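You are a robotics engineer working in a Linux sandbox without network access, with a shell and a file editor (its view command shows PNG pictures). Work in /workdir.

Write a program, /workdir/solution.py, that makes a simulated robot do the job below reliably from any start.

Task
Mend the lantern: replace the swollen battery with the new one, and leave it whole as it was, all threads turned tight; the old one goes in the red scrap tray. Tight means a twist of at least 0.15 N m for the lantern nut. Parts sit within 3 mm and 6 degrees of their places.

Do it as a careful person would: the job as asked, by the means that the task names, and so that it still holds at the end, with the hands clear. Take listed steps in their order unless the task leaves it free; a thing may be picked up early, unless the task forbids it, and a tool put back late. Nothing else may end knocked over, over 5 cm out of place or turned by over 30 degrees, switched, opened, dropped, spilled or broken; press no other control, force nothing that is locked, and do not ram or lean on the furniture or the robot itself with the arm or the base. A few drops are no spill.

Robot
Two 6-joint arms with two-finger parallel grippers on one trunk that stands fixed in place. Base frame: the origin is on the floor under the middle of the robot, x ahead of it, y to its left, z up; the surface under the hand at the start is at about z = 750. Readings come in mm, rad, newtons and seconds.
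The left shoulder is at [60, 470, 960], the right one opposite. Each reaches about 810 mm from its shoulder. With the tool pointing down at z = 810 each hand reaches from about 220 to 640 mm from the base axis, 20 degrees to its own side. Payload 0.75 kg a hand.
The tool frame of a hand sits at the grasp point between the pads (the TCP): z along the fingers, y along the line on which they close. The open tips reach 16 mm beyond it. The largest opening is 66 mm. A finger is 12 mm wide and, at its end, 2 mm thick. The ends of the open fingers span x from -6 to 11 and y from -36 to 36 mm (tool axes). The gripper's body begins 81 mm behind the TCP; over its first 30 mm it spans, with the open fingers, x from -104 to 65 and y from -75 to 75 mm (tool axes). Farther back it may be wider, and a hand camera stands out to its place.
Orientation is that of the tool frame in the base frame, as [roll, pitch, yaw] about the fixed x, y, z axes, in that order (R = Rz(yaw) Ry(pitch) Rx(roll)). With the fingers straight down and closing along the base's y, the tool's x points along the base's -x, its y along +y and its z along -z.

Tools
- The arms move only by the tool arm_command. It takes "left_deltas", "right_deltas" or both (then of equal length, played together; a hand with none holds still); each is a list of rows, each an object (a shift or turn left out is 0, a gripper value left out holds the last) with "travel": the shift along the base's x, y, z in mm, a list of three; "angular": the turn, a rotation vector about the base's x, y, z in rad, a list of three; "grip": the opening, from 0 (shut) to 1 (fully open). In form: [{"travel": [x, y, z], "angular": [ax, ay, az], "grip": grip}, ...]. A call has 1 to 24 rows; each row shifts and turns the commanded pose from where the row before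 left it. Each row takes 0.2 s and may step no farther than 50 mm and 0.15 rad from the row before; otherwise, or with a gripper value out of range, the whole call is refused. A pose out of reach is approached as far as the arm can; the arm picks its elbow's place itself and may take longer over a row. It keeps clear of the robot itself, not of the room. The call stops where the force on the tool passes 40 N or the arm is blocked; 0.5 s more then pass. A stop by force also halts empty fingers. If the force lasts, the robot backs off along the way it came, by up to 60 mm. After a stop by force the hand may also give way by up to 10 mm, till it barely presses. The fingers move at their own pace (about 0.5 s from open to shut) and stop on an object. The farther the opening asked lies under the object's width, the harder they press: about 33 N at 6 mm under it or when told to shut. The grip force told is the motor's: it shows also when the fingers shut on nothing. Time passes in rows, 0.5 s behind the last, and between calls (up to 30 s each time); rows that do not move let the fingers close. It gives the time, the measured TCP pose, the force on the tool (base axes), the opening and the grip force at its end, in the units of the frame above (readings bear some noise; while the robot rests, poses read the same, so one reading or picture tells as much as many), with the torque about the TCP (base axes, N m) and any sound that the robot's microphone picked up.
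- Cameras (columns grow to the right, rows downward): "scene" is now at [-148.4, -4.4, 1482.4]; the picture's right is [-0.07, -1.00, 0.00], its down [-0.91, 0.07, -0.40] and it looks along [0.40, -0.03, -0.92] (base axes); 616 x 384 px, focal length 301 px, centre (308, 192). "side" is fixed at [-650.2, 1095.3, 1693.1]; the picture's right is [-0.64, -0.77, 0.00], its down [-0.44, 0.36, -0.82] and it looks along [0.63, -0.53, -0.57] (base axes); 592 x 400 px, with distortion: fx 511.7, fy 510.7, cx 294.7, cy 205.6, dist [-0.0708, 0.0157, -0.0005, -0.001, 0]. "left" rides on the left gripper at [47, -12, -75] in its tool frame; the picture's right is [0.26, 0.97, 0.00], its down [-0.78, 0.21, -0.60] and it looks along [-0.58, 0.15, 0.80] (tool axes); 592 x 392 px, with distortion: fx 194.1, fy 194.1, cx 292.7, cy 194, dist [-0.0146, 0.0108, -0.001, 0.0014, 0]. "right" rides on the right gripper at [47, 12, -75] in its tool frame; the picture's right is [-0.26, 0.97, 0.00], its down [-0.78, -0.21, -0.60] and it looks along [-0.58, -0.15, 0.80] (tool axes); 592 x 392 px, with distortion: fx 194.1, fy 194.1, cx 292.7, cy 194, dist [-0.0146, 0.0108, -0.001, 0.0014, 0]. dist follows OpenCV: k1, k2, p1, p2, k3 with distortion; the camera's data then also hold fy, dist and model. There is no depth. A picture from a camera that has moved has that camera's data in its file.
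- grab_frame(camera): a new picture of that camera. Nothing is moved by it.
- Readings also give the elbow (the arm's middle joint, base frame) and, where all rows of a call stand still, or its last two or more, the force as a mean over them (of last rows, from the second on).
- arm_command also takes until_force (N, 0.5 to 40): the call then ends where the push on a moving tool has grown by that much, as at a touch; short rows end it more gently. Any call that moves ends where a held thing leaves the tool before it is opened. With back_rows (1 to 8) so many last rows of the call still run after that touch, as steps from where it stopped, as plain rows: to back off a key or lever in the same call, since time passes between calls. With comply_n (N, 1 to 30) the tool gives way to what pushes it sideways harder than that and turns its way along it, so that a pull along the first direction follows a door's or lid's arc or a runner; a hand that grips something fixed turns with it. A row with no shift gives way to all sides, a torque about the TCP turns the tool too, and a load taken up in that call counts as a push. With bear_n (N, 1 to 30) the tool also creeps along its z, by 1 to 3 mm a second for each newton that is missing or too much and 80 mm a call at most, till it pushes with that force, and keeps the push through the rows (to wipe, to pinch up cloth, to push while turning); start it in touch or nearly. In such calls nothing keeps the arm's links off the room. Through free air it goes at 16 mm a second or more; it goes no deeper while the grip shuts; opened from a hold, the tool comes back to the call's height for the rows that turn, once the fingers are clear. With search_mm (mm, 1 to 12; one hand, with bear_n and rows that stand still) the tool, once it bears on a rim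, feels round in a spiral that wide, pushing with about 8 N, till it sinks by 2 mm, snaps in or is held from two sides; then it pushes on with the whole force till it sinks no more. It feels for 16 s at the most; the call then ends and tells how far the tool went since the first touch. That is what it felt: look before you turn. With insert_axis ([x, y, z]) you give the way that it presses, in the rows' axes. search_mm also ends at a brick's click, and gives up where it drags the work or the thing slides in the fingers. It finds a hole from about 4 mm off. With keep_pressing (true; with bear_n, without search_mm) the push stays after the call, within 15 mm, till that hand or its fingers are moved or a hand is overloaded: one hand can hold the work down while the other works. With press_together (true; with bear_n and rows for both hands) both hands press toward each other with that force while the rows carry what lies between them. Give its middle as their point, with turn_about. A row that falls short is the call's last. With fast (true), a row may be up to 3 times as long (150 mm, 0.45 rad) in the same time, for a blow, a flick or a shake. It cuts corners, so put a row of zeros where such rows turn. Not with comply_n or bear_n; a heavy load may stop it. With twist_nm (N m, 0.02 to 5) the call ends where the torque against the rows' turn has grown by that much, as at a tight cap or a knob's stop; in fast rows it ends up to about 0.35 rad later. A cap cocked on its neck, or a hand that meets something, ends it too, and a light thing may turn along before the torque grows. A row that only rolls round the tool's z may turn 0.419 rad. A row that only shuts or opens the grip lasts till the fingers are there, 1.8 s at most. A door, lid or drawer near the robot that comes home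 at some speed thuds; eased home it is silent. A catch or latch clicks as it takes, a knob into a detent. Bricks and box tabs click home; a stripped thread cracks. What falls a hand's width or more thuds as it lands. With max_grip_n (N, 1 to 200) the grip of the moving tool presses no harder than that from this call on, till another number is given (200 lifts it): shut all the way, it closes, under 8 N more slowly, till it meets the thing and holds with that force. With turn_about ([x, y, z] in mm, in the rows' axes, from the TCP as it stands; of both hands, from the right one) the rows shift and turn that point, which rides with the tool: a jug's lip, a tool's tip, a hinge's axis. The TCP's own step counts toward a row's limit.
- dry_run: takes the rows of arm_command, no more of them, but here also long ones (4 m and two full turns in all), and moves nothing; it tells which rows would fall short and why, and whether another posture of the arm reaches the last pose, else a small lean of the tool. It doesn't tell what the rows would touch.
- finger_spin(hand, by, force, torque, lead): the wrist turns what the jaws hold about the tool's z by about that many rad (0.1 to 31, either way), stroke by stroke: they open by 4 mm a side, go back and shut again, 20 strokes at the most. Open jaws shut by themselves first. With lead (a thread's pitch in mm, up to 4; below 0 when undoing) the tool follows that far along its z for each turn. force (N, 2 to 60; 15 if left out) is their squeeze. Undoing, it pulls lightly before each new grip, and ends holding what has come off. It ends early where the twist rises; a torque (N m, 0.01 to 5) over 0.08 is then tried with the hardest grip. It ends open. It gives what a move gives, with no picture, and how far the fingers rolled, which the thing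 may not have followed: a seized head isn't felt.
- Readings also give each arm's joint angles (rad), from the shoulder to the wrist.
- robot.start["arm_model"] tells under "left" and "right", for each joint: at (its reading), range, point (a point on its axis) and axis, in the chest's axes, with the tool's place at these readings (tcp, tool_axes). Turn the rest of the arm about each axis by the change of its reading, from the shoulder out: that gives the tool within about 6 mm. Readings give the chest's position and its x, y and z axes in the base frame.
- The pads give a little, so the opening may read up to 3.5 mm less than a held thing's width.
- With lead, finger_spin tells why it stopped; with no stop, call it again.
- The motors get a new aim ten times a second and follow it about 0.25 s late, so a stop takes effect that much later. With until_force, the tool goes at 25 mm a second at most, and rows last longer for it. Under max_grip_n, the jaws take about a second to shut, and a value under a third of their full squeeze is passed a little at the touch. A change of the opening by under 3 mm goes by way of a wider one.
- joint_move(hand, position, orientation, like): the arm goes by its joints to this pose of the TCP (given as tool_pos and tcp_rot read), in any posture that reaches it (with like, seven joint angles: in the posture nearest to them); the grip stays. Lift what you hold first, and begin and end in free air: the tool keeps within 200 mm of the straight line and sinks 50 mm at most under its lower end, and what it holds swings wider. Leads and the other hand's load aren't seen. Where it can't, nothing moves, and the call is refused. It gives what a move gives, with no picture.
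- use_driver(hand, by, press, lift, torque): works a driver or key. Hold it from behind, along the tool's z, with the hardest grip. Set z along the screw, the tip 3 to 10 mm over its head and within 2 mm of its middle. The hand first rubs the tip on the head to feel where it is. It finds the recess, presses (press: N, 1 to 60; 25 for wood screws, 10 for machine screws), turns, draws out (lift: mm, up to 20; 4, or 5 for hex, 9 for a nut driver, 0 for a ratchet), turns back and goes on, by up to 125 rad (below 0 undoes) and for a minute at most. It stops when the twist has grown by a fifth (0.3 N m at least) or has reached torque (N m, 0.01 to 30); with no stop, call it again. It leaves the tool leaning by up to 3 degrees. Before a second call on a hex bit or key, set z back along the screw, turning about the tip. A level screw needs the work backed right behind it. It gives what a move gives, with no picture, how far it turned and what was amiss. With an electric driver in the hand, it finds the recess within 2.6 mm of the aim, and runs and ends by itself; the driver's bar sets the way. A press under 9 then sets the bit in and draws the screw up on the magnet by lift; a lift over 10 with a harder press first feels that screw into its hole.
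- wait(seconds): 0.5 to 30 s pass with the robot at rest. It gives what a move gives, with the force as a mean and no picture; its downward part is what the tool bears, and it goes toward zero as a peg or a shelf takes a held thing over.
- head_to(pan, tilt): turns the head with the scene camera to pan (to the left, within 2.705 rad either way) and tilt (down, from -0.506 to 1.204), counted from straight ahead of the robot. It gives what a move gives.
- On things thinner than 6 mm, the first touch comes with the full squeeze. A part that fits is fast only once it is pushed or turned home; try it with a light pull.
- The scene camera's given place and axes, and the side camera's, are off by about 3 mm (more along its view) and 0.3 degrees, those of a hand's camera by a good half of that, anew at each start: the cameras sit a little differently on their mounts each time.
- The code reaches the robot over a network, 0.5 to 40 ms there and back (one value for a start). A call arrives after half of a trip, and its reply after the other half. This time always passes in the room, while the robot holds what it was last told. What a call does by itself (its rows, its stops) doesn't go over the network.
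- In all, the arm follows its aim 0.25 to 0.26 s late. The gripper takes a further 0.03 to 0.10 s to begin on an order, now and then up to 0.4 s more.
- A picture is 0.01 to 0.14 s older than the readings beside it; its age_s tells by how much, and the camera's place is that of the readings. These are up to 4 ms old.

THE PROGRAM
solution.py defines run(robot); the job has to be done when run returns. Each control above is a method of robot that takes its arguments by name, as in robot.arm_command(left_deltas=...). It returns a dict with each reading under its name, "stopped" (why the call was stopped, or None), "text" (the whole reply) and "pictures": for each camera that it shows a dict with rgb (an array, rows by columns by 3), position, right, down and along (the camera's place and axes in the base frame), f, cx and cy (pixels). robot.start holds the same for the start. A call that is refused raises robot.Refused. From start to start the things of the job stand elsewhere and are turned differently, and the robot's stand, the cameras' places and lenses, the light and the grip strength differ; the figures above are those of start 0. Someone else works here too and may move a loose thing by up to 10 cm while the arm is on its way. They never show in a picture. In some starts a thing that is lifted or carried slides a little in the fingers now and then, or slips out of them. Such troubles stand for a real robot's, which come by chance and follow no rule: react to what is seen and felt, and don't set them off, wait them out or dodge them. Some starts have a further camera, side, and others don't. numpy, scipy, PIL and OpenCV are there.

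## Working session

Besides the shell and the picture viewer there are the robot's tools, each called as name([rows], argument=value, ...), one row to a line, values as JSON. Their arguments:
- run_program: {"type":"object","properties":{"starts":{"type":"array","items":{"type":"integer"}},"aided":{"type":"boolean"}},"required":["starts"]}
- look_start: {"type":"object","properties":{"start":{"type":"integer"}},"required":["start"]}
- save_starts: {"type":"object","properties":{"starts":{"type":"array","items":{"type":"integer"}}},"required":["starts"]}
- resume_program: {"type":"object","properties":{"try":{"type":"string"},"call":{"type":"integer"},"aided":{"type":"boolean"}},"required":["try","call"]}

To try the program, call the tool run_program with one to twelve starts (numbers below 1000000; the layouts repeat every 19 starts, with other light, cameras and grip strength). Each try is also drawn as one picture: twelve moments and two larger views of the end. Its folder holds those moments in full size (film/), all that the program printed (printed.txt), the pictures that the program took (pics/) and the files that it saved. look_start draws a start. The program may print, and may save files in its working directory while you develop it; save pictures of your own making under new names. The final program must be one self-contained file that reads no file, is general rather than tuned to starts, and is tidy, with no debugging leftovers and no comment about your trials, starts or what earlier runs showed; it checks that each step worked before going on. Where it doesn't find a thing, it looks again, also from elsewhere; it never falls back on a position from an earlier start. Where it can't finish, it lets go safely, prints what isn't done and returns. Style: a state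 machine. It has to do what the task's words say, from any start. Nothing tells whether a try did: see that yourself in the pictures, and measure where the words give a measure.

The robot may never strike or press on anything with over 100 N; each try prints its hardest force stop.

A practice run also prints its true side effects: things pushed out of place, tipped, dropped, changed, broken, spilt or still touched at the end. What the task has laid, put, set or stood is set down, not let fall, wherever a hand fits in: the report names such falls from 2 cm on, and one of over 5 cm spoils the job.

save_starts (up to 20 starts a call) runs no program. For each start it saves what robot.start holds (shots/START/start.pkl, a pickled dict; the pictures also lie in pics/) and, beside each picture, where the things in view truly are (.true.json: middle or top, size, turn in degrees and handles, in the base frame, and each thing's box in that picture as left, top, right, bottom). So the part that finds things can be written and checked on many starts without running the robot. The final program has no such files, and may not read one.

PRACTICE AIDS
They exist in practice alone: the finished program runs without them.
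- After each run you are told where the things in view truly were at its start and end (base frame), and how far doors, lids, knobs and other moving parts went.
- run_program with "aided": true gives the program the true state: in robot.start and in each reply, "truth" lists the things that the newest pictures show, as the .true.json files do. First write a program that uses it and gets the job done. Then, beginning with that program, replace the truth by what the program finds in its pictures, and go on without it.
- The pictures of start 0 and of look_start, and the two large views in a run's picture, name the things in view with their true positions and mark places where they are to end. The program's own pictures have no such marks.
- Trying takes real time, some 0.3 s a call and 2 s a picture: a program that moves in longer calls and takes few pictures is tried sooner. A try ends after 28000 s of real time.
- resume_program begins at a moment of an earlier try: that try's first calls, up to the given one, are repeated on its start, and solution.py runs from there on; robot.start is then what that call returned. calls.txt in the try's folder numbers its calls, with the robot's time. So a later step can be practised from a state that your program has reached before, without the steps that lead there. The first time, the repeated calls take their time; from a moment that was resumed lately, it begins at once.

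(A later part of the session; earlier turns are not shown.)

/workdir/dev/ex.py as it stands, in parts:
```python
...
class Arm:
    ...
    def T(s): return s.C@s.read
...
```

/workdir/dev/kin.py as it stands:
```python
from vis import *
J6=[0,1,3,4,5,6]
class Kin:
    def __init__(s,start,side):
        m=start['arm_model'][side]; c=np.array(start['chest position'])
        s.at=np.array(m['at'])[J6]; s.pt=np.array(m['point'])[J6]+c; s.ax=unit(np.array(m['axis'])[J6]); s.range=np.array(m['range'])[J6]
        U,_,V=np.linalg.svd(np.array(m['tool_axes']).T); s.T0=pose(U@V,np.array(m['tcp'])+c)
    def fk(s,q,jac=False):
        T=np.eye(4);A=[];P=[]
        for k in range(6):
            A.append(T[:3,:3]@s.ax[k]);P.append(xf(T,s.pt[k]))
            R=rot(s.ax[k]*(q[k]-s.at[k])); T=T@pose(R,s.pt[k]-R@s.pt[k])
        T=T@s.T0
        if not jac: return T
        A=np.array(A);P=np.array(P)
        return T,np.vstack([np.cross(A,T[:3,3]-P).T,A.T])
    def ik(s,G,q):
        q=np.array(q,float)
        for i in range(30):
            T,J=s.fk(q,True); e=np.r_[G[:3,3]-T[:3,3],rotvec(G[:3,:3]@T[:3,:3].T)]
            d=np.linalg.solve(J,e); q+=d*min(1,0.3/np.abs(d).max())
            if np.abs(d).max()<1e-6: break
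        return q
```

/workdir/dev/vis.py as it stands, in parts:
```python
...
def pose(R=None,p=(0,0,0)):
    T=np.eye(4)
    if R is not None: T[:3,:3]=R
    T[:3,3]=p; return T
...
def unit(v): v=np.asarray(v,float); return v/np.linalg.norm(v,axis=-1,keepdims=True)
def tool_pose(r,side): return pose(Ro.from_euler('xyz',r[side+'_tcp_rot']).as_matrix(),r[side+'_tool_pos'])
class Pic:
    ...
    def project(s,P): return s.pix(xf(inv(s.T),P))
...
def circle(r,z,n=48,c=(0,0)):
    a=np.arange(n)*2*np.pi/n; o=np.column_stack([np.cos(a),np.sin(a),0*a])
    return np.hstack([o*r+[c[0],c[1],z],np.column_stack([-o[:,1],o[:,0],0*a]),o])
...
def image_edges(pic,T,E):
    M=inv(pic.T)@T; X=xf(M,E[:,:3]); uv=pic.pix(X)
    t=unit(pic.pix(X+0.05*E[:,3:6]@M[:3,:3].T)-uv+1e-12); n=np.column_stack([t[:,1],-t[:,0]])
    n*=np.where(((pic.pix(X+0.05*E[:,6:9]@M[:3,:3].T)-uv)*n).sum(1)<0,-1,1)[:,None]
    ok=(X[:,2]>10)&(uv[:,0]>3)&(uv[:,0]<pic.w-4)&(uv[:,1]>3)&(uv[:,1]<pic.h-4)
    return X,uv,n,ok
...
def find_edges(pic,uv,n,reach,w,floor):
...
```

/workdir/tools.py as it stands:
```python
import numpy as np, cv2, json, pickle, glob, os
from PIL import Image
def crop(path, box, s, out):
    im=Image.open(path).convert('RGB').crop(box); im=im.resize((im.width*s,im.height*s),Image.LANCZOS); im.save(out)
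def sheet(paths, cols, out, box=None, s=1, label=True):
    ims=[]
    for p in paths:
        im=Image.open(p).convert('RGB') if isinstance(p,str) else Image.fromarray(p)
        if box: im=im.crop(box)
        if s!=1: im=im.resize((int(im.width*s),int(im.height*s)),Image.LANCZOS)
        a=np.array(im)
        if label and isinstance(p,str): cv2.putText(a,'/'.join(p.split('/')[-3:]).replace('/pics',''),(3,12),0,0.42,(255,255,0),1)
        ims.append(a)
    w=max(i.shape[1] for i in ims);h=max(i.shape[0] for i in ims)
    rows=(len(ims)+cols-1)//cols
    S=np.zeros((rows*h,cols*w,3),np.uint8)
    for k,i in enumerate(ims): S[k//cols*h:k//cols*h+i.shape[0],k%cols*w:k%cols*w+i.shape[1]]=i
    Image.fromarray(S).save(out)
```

View /workdir/v/a.png

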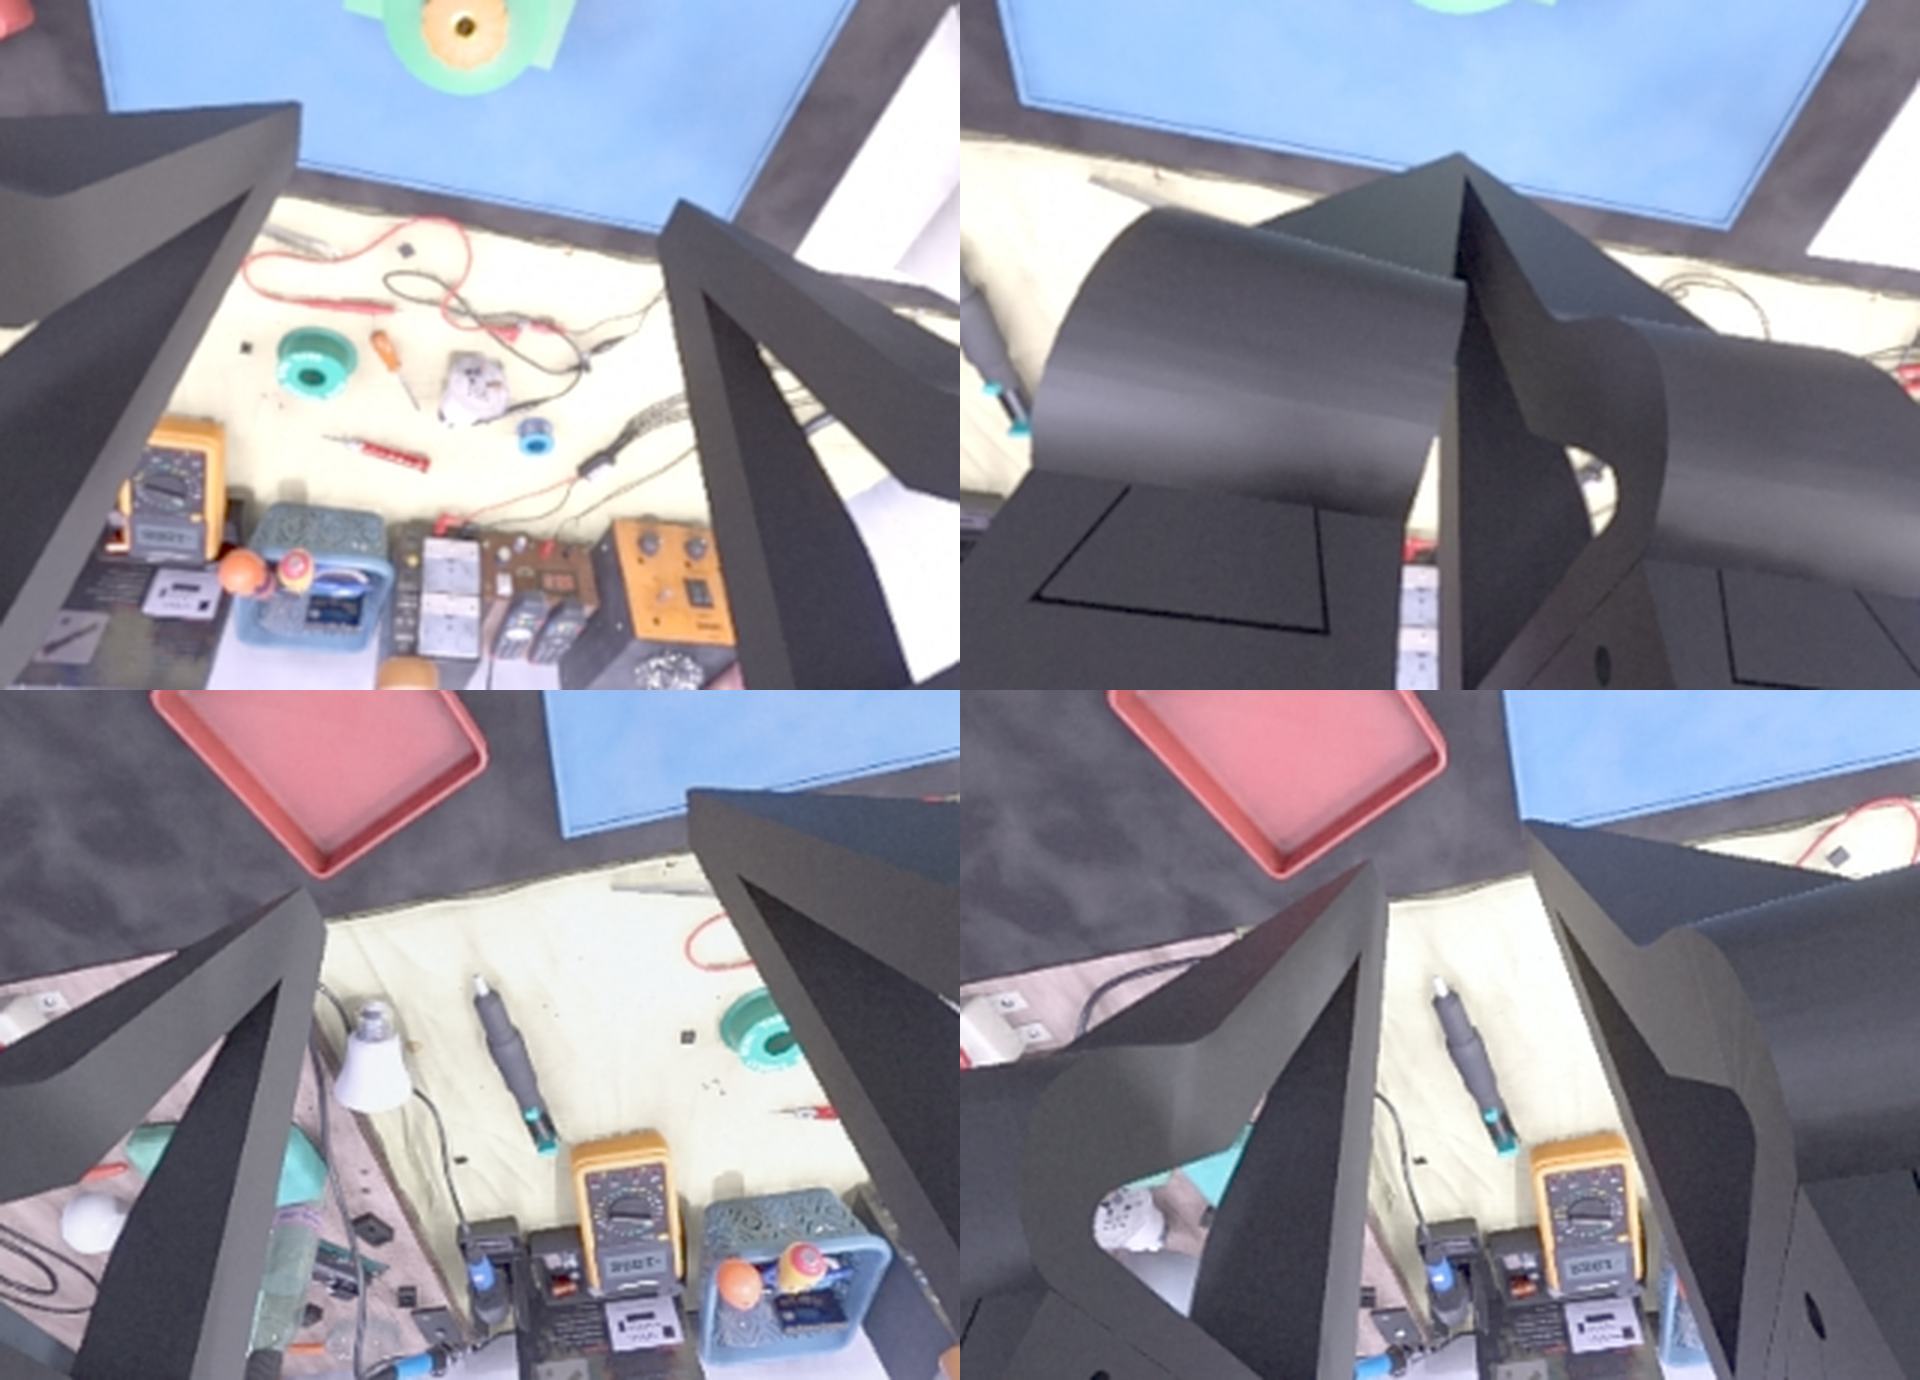

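```bash
cd /workdir; cat > dev/fing.py <<'E'
import sys; sys.path.insert(0,'/workdir/dev'); sys.path.insert(0,'/workdir')
from ex import *
from tools import sheet
from scipy.optimize import least_squares
from scipy.sparse import lil_matrix
V=[] # (pic, group, gap, M nominal cam in tool)
groups={}
def add(d,r,side,key):
    p=Pic(d); M=inv(tool_pose(r,side))@p.read; V.append((p,groups.setdefault((key,side),len(groups)),r[side+'_finger_gap'],M))
for s in range(19):
    d=pickle.load(open(f'shots/{s}/start.pkl','rb'))
    for side in('left','right'): add(d['pictures'][side],d,side,s)
start,log=pickle.load(open('runs/003_start0/log.pkl','rb'))
for l in log[:3]+log[38:]:
    if l[2][l[1]+'_finger_gap']>20: add(l[3]['pictures'][l[1]],l[2],l[1],0)
print(np.round(V[0][3],4),np.round(V[1][3],4))
print('mount read spread',np.std([v[3][:3,3] for v in V[0:38:2]],0))
def lin(a,b,out,n,t0,t1):
    a=np.array(a,float);b=np.array(b,float);t=np.linspace(t0,t1,n)[:,None]
    return np.hstack([a+(b-a)*t,np.tile(unit(b-a),(n,1)),np.tile(out,(n,1))])
def fingers(g,gap):
    out=[]
    for s in(-1,1):
        h=gap/2
        A0=(g[0],s*(h+g[1]),g[2]);A1=(g[3],s*(h+g[4]),-14)
        B0=(g[5],s*(h+g[6]),g[7]);B1=(g[8],s*(h+g[9]),-24)
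        C0=(g[10],s*(h+g[11]),g[12])
        out+=[lin(A0,A1,(1,0,0),14,.08,.9),lin(B0,B1,(0,-s,0),14,.08,1),lin(C0,B0,(0,-s,0.),6,.2,.8)]
    return np.vstack(out)
g=np.array([6,2,16,16,14, -6,0,16,-6,1.5, 6,0,16.]); g0=g.copy()
m=np.zeros((len(groups),6))
def cam(i,m): p,k,gap,M=V[i]; return M@pose(rot(m[k,:3]),m[k,3:])
for reach in (14,10,7,5,3,2,2):
    obs=[]
    for i,(p,k,gap,M) in enumerate(V):
        p.T=cam(i,m); X,uv,n,ok=image_edges(p,np.eye(4),fingers(g,gap)); d,f=find_edges(p,uv,n,reach,(-.33,-.33,-.33),12)
        obs.append((ok&f,uv+n*d[:,None],n))
    def res(x):
        g=x[:13];m=x[13:].reshape(-1,6);out=[]
        for i,(ok,q,n) in enumerate(obs):
            p=V[i][0]; p.T=cam(i,m); out.append((((p.project(fingers(g,V[i][2])[:,:3])-q)*n).sum(1))[ok]/.3)
        out.append((g-g0)/np.array([5,3,.3,20,20,5,.3,.3,20,5,5,.3,.3])); out.append((m/np.array([.003]*3+[2.]*3)).ravel()*1.0)
        return np.concatenate(out)
    x=np.r_[g,m.ravel()]; N=len(res(x)); S=lil_matrix((N,len(x)));a=0
    for i,(ok,q,n) in enumerate(obs):
        k=V[i][1];S[a:a+ok.sum(),:13]=1;S[a:a+ok.sum(),13+6*k:19+6*k]=1;a+=ok.sum()
    for j in range(len(x)): S[a+j,j]=1
    from scipy.optimize._numdiff import approx_derivative,group_columns
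    gr=group_columns(S.tocsc())
    for it in range(6):
        r=res(x);J=approx_derivative(res,x,sparsity=(S.tocsc(),gr),abs_step=1e-5).toarray(); w=1/(1+(r/max(reach*.8,1.5))**2); w[a:]=1
        x=x-np.linalg.solve(J.T@(J*w[:,None]),J.T@(w*r))
    g=x[:13];m=x[13:].reshape(-1,6); print(reach,g,np.median(abs(r[:a]))*.3,a)
mt=np.array([cam(i,m)[:3,3]-V[i][3][:3,3] for i in range(38)]); print(mt.mean(0),mt.std(0),np.degrees(m[:,:3].std(0)),np.degrees(m[:,:3].mean(0)))
print(mt[:4])
ims=[]
for i in (0,1,8,9,44,48):
    p=V[i][0];p.T=cam(i,m); im=cv2.resize((255*(p.rgb/255.)**0.55).astype(np.uint8),None,fx=3,fy=3,interpolation=cv2.INTER_CUBIC)
    for q in p.project(fingers(g,V[i][2])[:,:3]): cv2.circle(im,tuple(np.round(q*3+1).astype(int)),2,(255,0,0),-1)
    ims.append(im[330:800,400:1350])
sheet(ims,2,'/workdir/v/a.png',s=.8)
E
time python3 dev/fing.py
```

```text
[[  0.25  -0.77  -0.58  48.39]
 [  0.97   0.2    0.15 -12.16]
 [  0.    -0.6    0.8  -75.59]
 [  0.     0.     0.     1.  ]] [[ -0.26  -0.77  -0.58  47.26]
 [  0.97  -0.21  -0.15  12.37]
 [  0.    -0.6    0.8  -76.  ]
 [  0.     0.     0.     1.  ]]
mount read spread [1.16 0.81 0.17]
14 [  8.92   3.07  16.18  14.14  22.91  -2.34   0.29  14.6  -13.08   3.68  10.42   0.08  18.91] 0.3354477519690148 2864
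10 [  7.64   4.22  16.63  12.81  21.11  -1.03  -0.11  15.92 -15.54   4.04  12.81   0.02  16.5 ] 0.21164884218776278 2818
7 [  8.49   3.33  15.71  14.53  16.36  -0.89  -0.03  15.94 -15.37   4.   -14.45   0.01  15.66] 0.16133632788745791 2709
5 [  8.68   3.37  16.    14.7   16.65  -2.2    0.34  13.44 -15.59   4.02   1.84   1.78  16.98] 0.14375785976051858 2553
3 [  8.6    3.05  16.01  14.67  16.11  -1.89   0.34  14.67 -15.48   4.02   0.29  -0.46  16.23] 0.10742941658574363 2584
2 [  8.45   2.81  16.01  14.5   15.93  -1.05   0.01  15.48 -15.25   3.95   0.44  -0.33  15.88] 0.09387307115162628 2635
2 [  8.45   2.75  16.    14.54  15.78  -1.15   0.07  15.41 -15.24   3.94   1.09  -0.11  15.99] 0.09132666211116064 2598
[ 0.01 -0.09  0.7 ] [1.89 1.15 3.15] [0.08 0.09 0.1 ] [ 0.01  0.   -0.01]
[[-0.34 -0.23 -0.8 ]
 [ 1.07 -1.58 -0.21]
 [-0.2  -0.48 -0.14]
 [-1.58 -1.39  3.53]]Traceback (most recent call last):
  File "/workdir/dev/fing.py", line 58, in <module>
    p=V[i][0];p.T=cam(i,m); im=cv2.resize((255*(p.rgb/255.)**0.55).astype(np.uint8),None,fx=3,fy=3,interpolation=cv2.INTER_CUBIC)
      ~^^^
IndexError: list index out of range

real	0m18.175s
user	0m22.074s
sys	0m0.445s
```

View /workdir/v/a.png

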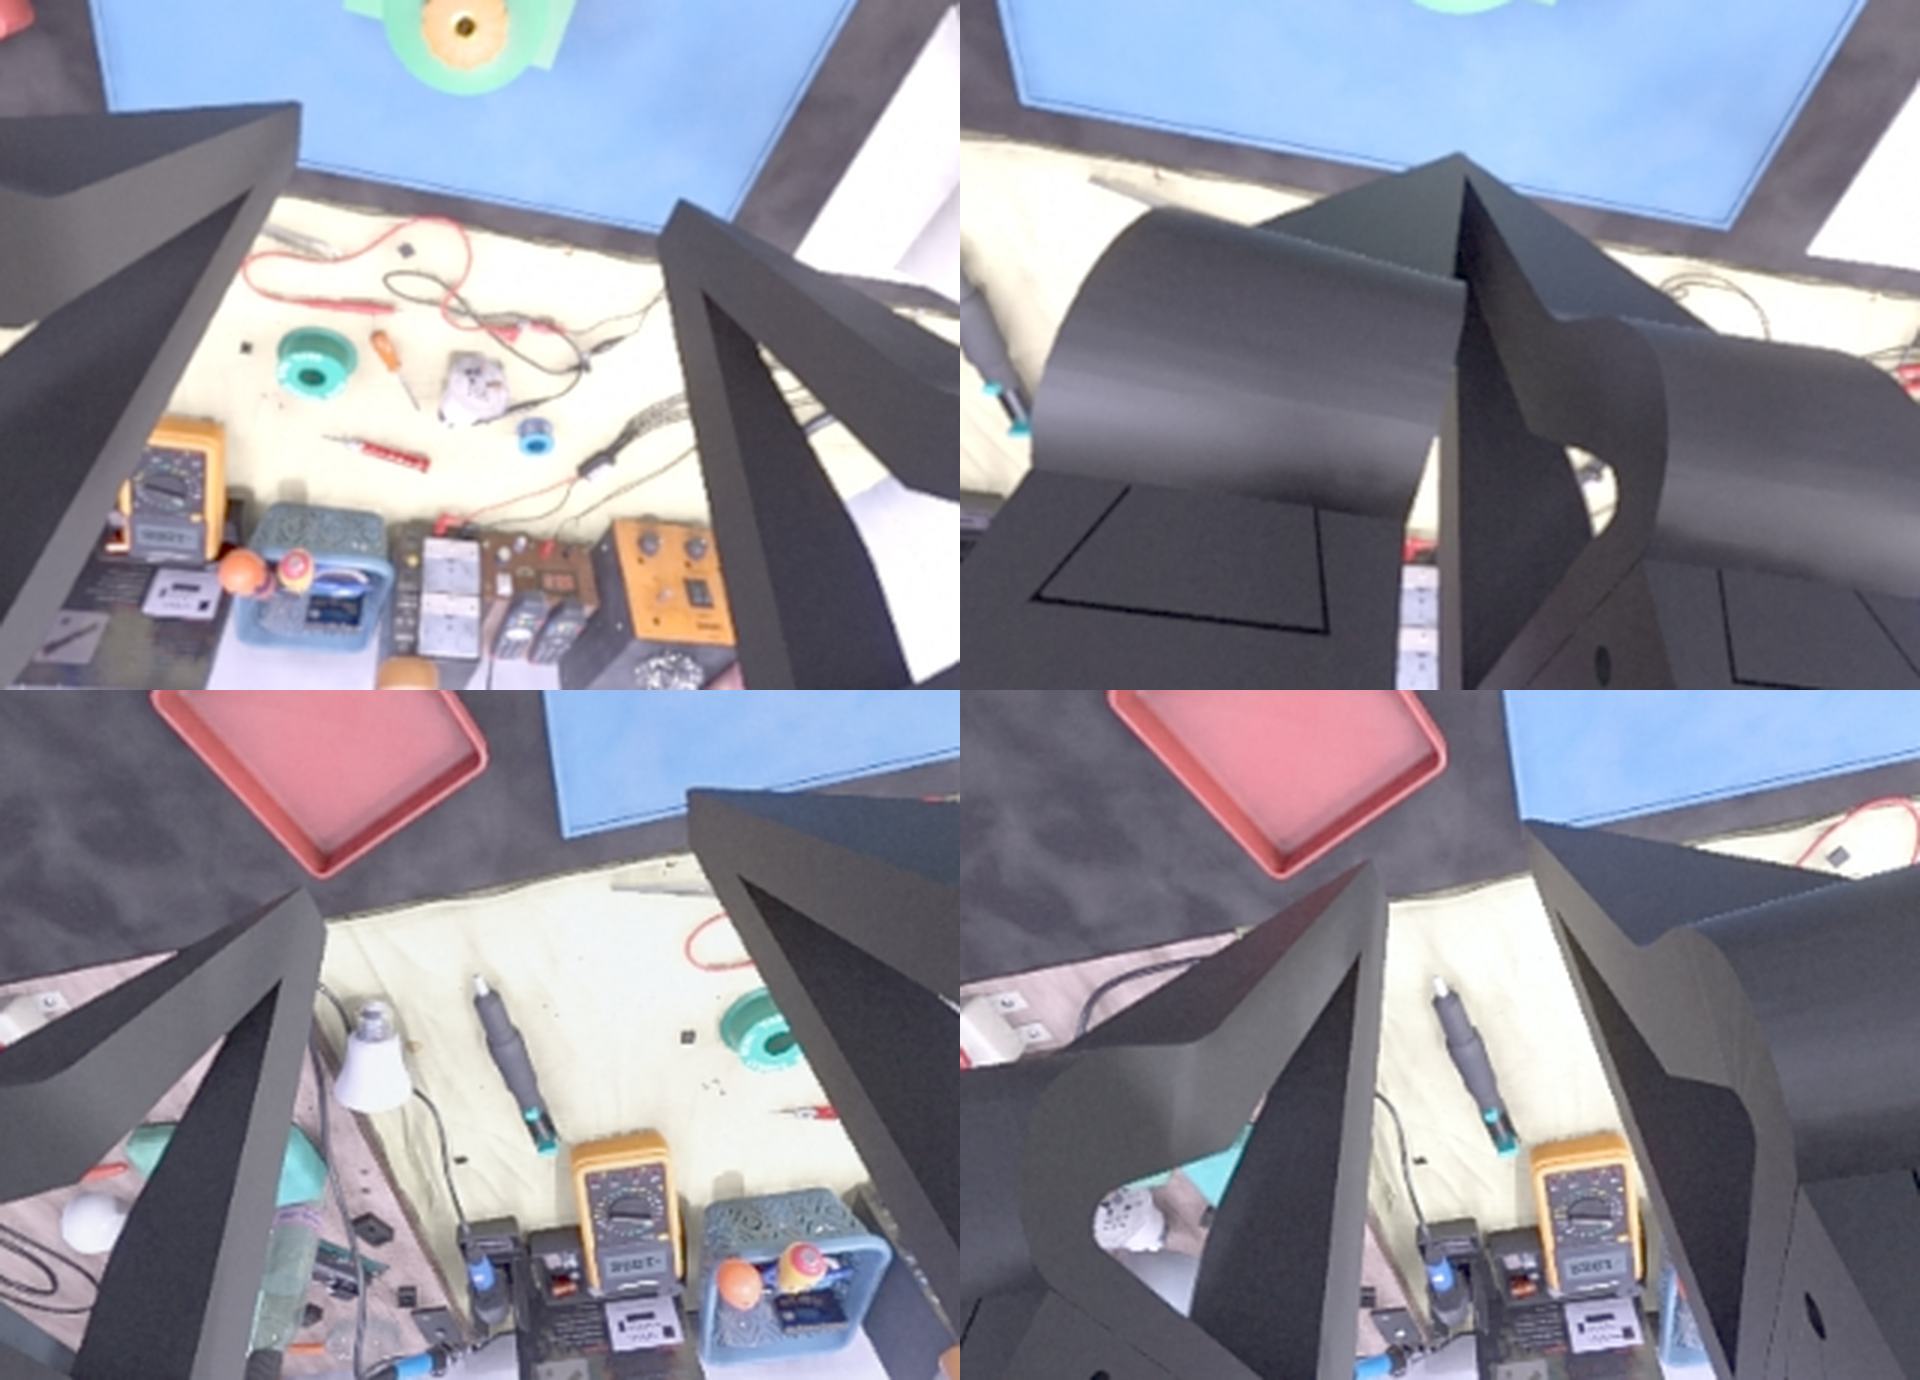

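```bash
cd /workdir; ls -la . dev runs v; cat dev/vis.py
```

```text
.:
total 40
drwxr-xr-x  8 agent agent 4096 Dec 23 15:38 .
drwxr-xr-x 22 root  root  4096 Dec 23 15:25 ..
drwxr-xr-x  3 agent agent 4096 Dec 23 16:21 dev
drwxr-xr-x  2 agent agent 4096 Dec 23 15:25 pics
drwxr-xr-x  9 agent agent 4096 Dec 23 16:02 runs
drwxr-xr-x 21 agent agent 4096 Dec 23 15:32 shots
-rw-r--r--  1 agent agent 3156 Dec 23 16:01 solution.py
drwxr-xr-x  3 agent agent 4096 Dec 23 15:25 start0
-rw-r--r--  1 agent agent  947 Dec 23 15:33 tools.py
drwxr-xr-x  2 agent agent 4096 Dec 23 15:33 v

dev:
total 256
drwxr-xr-x 3 agent agent   4096 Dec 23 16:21 .
drwxr-xr-x 8 agent agent   4096 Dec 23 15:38 ..
drwxr-xr-x 2 agent agent   4096 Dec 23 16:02 __pycache__
-rw-r--r-- 1 agent agent   5311 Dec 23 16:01 ex.py
-rw-r--r-- 1 agent agent   3278 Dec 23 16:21 fing.py
-rw-r--r-- 1 agent agent   2561 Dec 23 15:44 fit1.py
-rw-r--r-- 1 agent agent    615 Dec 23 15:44 j1.py
-rw-r--r-- 1 agent agent    840 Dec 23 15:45 j2.py
-rw-r--r-- 1 agent agent    571 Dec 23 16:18 j3.py
-rw-r--r-- 1 agent agent   1027 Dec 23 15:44 kin.py
-rw-r--r-- 1 agent agent 207563 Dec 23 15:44 sweep.pkl
-rw-r--r-- 1 agent agent   4631 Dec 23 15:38 vis.py

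runs:
total 36
drwxr-xr-x 9 agent agent 4096 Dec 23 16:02 .
drwxr-xr-x 8 agent agent 4096 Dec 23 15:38 ..
drwxr-xr-x 4 agent agent 4096 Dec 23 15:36 002_start0
drwxr-xr-x 4 agent agent 4096 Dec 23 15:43 003_start0
drwxr-xr-x 4 agent agent 4096 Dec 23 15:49 004_start1
drwxr-xr-x 4 agent agent 4096 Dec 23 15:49 004_start4
drwxr-xr-x 4 agent agent 4096 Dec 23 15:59 005_start0
drwxr-xr-x 4 agent agent 4096 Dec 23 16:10 006_start0
drwxr-xr-x 4 agent agent 4096 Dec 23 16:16 006_start15

v:
total 2616
drwxr-xr-x 2 agent agent    4096 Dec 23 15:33 .
drwxr-xr-x 8 agent agent    4096 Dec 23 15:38 ..
-rw-r--r-- 1 agent agent 2009954 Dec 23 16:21 a.png
-rw-r--r-- 1 agent agent   82715 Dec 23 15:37 b.png
-rw-r--r-- 1 agent agent  569973 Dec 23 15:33 c.png
import numpy as np, cv2
from scipy.spatial.transform import Rotation as Ro
from scipy.ndimage import map_coordinates, gaussian_filter1d
def rot(v): return Ro.from_rotvec(v).as_matrix()
def rotvec(R): return Ro.from_matrix(R).as_rotvec()
def pose(R=None,p=(0,0,0)):
    T=np.eye(4)
    if R is not None: T[:3,:3]=R
    T[:3,3]=p; return T
def flat(x,y,z,yaw): return pose(rot([0,0,yaw]),(x,y,z))
def inv(T): return pose(T[:3,:3].T,-T[:3,:3].T@T[:3,3])
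def xf(T,P): return np.asarray(P,float)@T[:3,:3].T+T[:3,3]
def unit(v): v=np.asarray(v,float); return v/np.linalg.norm(v,axis=-1,keepdims=True)
def tool_pose(r,side): return pose(Ro.from_euler('xyz',r[side+'_tcp_rot']).as_matrix(),r[side+'_tool_pos'])
class Pic:
    def __init__(s,d):
        s.rgb=np.asarray(d['rgb']); s.img=s.rgb.astype(np.float32)
        U,_,V=np.linalg.svd(np.column_stack([d['right'],d['down'],d['along']]))
        s.read=pose(U@V,d['position']); s.T=s.read.copy()
        s.K=np.array([[d['f'],0,d['cx']],[0,d.get('fy',d['f']),d['cy']],[0,0,1.]])
        s.dist=np.array(d.get('dist',np.zeros(5)),float)
        s.h,s.w=s.rgb.shape[:2]
    def pix(s,X):
        z=np.maximum(X[...,2],1e-3); x=np.clip(X[...,0]/z,-3,3); y=np.clip(X[...,1]/z,-3,3)
        k1,k2,p1,p2,k3=s.dist; r=x*x+y*y; g=1+r*(k1+r*(k2+r*k3))
        return np.stack([s.K[0,0]*(x*g+2*p1*x*y+p2*(r+2*x*x))+s.K[0,2]+OFF, s.K[1,1]*(y*g+p1*(r+2*y*y)+2*p2*x*y)+s.K[1,2]+OFF],-1)
    def project(s,P): return s.pix(xf(inv(s.T),P))
    def rays(s,uv):
        n=cv2.undistortPoints(np.asarray(uv,float).reshape(-1,1,2)-OFF,s.K,s.dist).reshape(-1,2)
        return np.column_stack([n,np.ones(len(n))])@s.T[:3,:3].T
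    def on_plane(s,uv,z):
        d=s.rays(uv); return s.T[:3,3]+d*((z-s.T[2,3])/d[:,2])[:,None]
OFF=-0.5
def seg(a,b,out,step=4.,trim=1.5):
    a=np.array(a,float);b=np.array(b,float);L=np.linalg.norm(b-a);n=max(2,int(L/step))
    t=np.linspace(trim/L,1-trim/L,n)[:,None]
    return np.hstack([a+(b-a)*t,np.tile((b-a)/L,(n,1)),np.tile(np.array(out,float),(n,1))])
def circle(r,z,n=48,c=(0,0)):
    a=np.arange(n)*2*np.pi/n; o=np.column_stack([np.cos(a),np.sin(a),0*a])
    return np.hstack([o*r+[c[0],c[1],z],np.column_stack([-o[:,1],o[:,0],0*a]),o])
def box_outline(lo,hi,eye,step=4.,inner=False):
    lo=np.array(lo,float);hi=np.array(hi,float);out=[]
    for k in range(3):
        i,j=(k+1)%3,(k+2)%3
        for si in(-1,1):
            for sj in(-1,1):
                a=lo.copy();a[i]=hi[i] if si>0 else lo[i];a[j]=hi[j] if sj>0 else lo[j];b=a.copy();b[k]=hi[k]
                vi=(eye[i]-a[i])*si>0;vj=(eye[j]-a[j])*sj>0
                if (vi and vj) if inner else (vi!=vj):
                    o=np.zeros(3);o[i]=si;o[j]=sj
                    out.append(seg(a,b,o,step))
    return np.vstack(out) if out else np.zeros((0,9))
def hit_box(P,eye,lo,hi):
    d=eye-P; d=np.where(np.abs(d)<1e-9,1e-9,d)
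    a=(np.array(lo)-P)/d;b=(np.array(hi)-P)/d
    t0=np.minimum(a,b).max(1);t1=np.maximum(a,b).min(1)
    return (t1>np.maximum(t0,0))&(t0<1)
def hit_cyl(P,eye,r,z0,z1):
    d=eye-P; dz=np.where(np.abs(d[:,2])<1e-9,1e-9,d[:,2])
    a=(z0-P[:,2])/dz;b=(z1-P[:,2])/dz
    t0=np.maximum(np.minimum(a,b),0);t1=np.minimum(np.maximum(a,b),1)
    t=np.clip(-(P[:,:2]*d[:,:2]).sum(1)/np.maximum((d[:,:2]**2).sum(1),1e-9),t0,t1)
    return (t1>t0)&(np.linalg.norm(P[:,:2]+d[:,:2]*t[:,None],axis=1)<r)
def image_edges(pic,T,E):
    M=inv(pic.T)@T; X=xf(M,E[:,:3]); uv=pic.pix(X)
    t=unit(pic.pix(X+0.05*E[:,3:6]@M[:3,:3].T)-uv+1e-12); n=np.column_stack([t[:,1],-t[:,0]])
    n*=np.where(((pic.pix(X+0.05*E[:,6:9]@M[:3,:3].T)-uv)*n).sum(1)<0,-1,1)[:,None]
    ok=(X[:,2]>10)&(uv[:,0]>3)&(uv[:,0]<pic.w-4)&(uv[:,1]>3)&(uv[:,1]<pic.h-4)
    return X,uv,n,ok
def profiles(pic,uv,n,reach):
    s=np.arange(-reach-3,reach+3.01,0.5); t=np.column_stack([-n[:,1],n[:,0]]); out=0
    for k in(-1,0,1):
        q=(uv+k*t)[:,None]+s[None,:,None]*n[:,None]
        out=out+cv2.remap(pic.img,q[...,0].astype(np.float32),q[...,1].astype(np.float32),cv2.INTER_LINEAR,borderMode=cv2.BORDER_REPLICATE)
    return s,out/3
def find_edges(pic,uv,n,reach,w,floor):
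    s,pr=profiles(pic,uv,n,reach)
    if w is None: g=np.linalg.norm(gaussian_filter1d(pr,1.2,axis=1,order=1),axis=2)*2
    else: g=-gaussian_filter1d(pr@np.array(w,np.float32),1.2,axis=1,order=1)*2
    peak=np.zeros(g.shape,bool); peak[:,1:-1]=(g[:,1:-1]>=g[:,:-2])&(g[:,1:-1]>g[:,2:])
    sc=np.where(peak&(np.abs(s)<=reach),g*np.exp(-0.5*(s/reach)**2),0); k=np.clip(sc.argmax(1),1,len(s)-2); i=np.arange(len(k))
    a,b,c=g[i,k-1],g[i,k],g[i,k+1]
    d=s[k]+0.25*(a-c)/np.minimum(a-2*b+c,-1e-6)
    return d,(sc[i,k]>0)&(b>floor)
```

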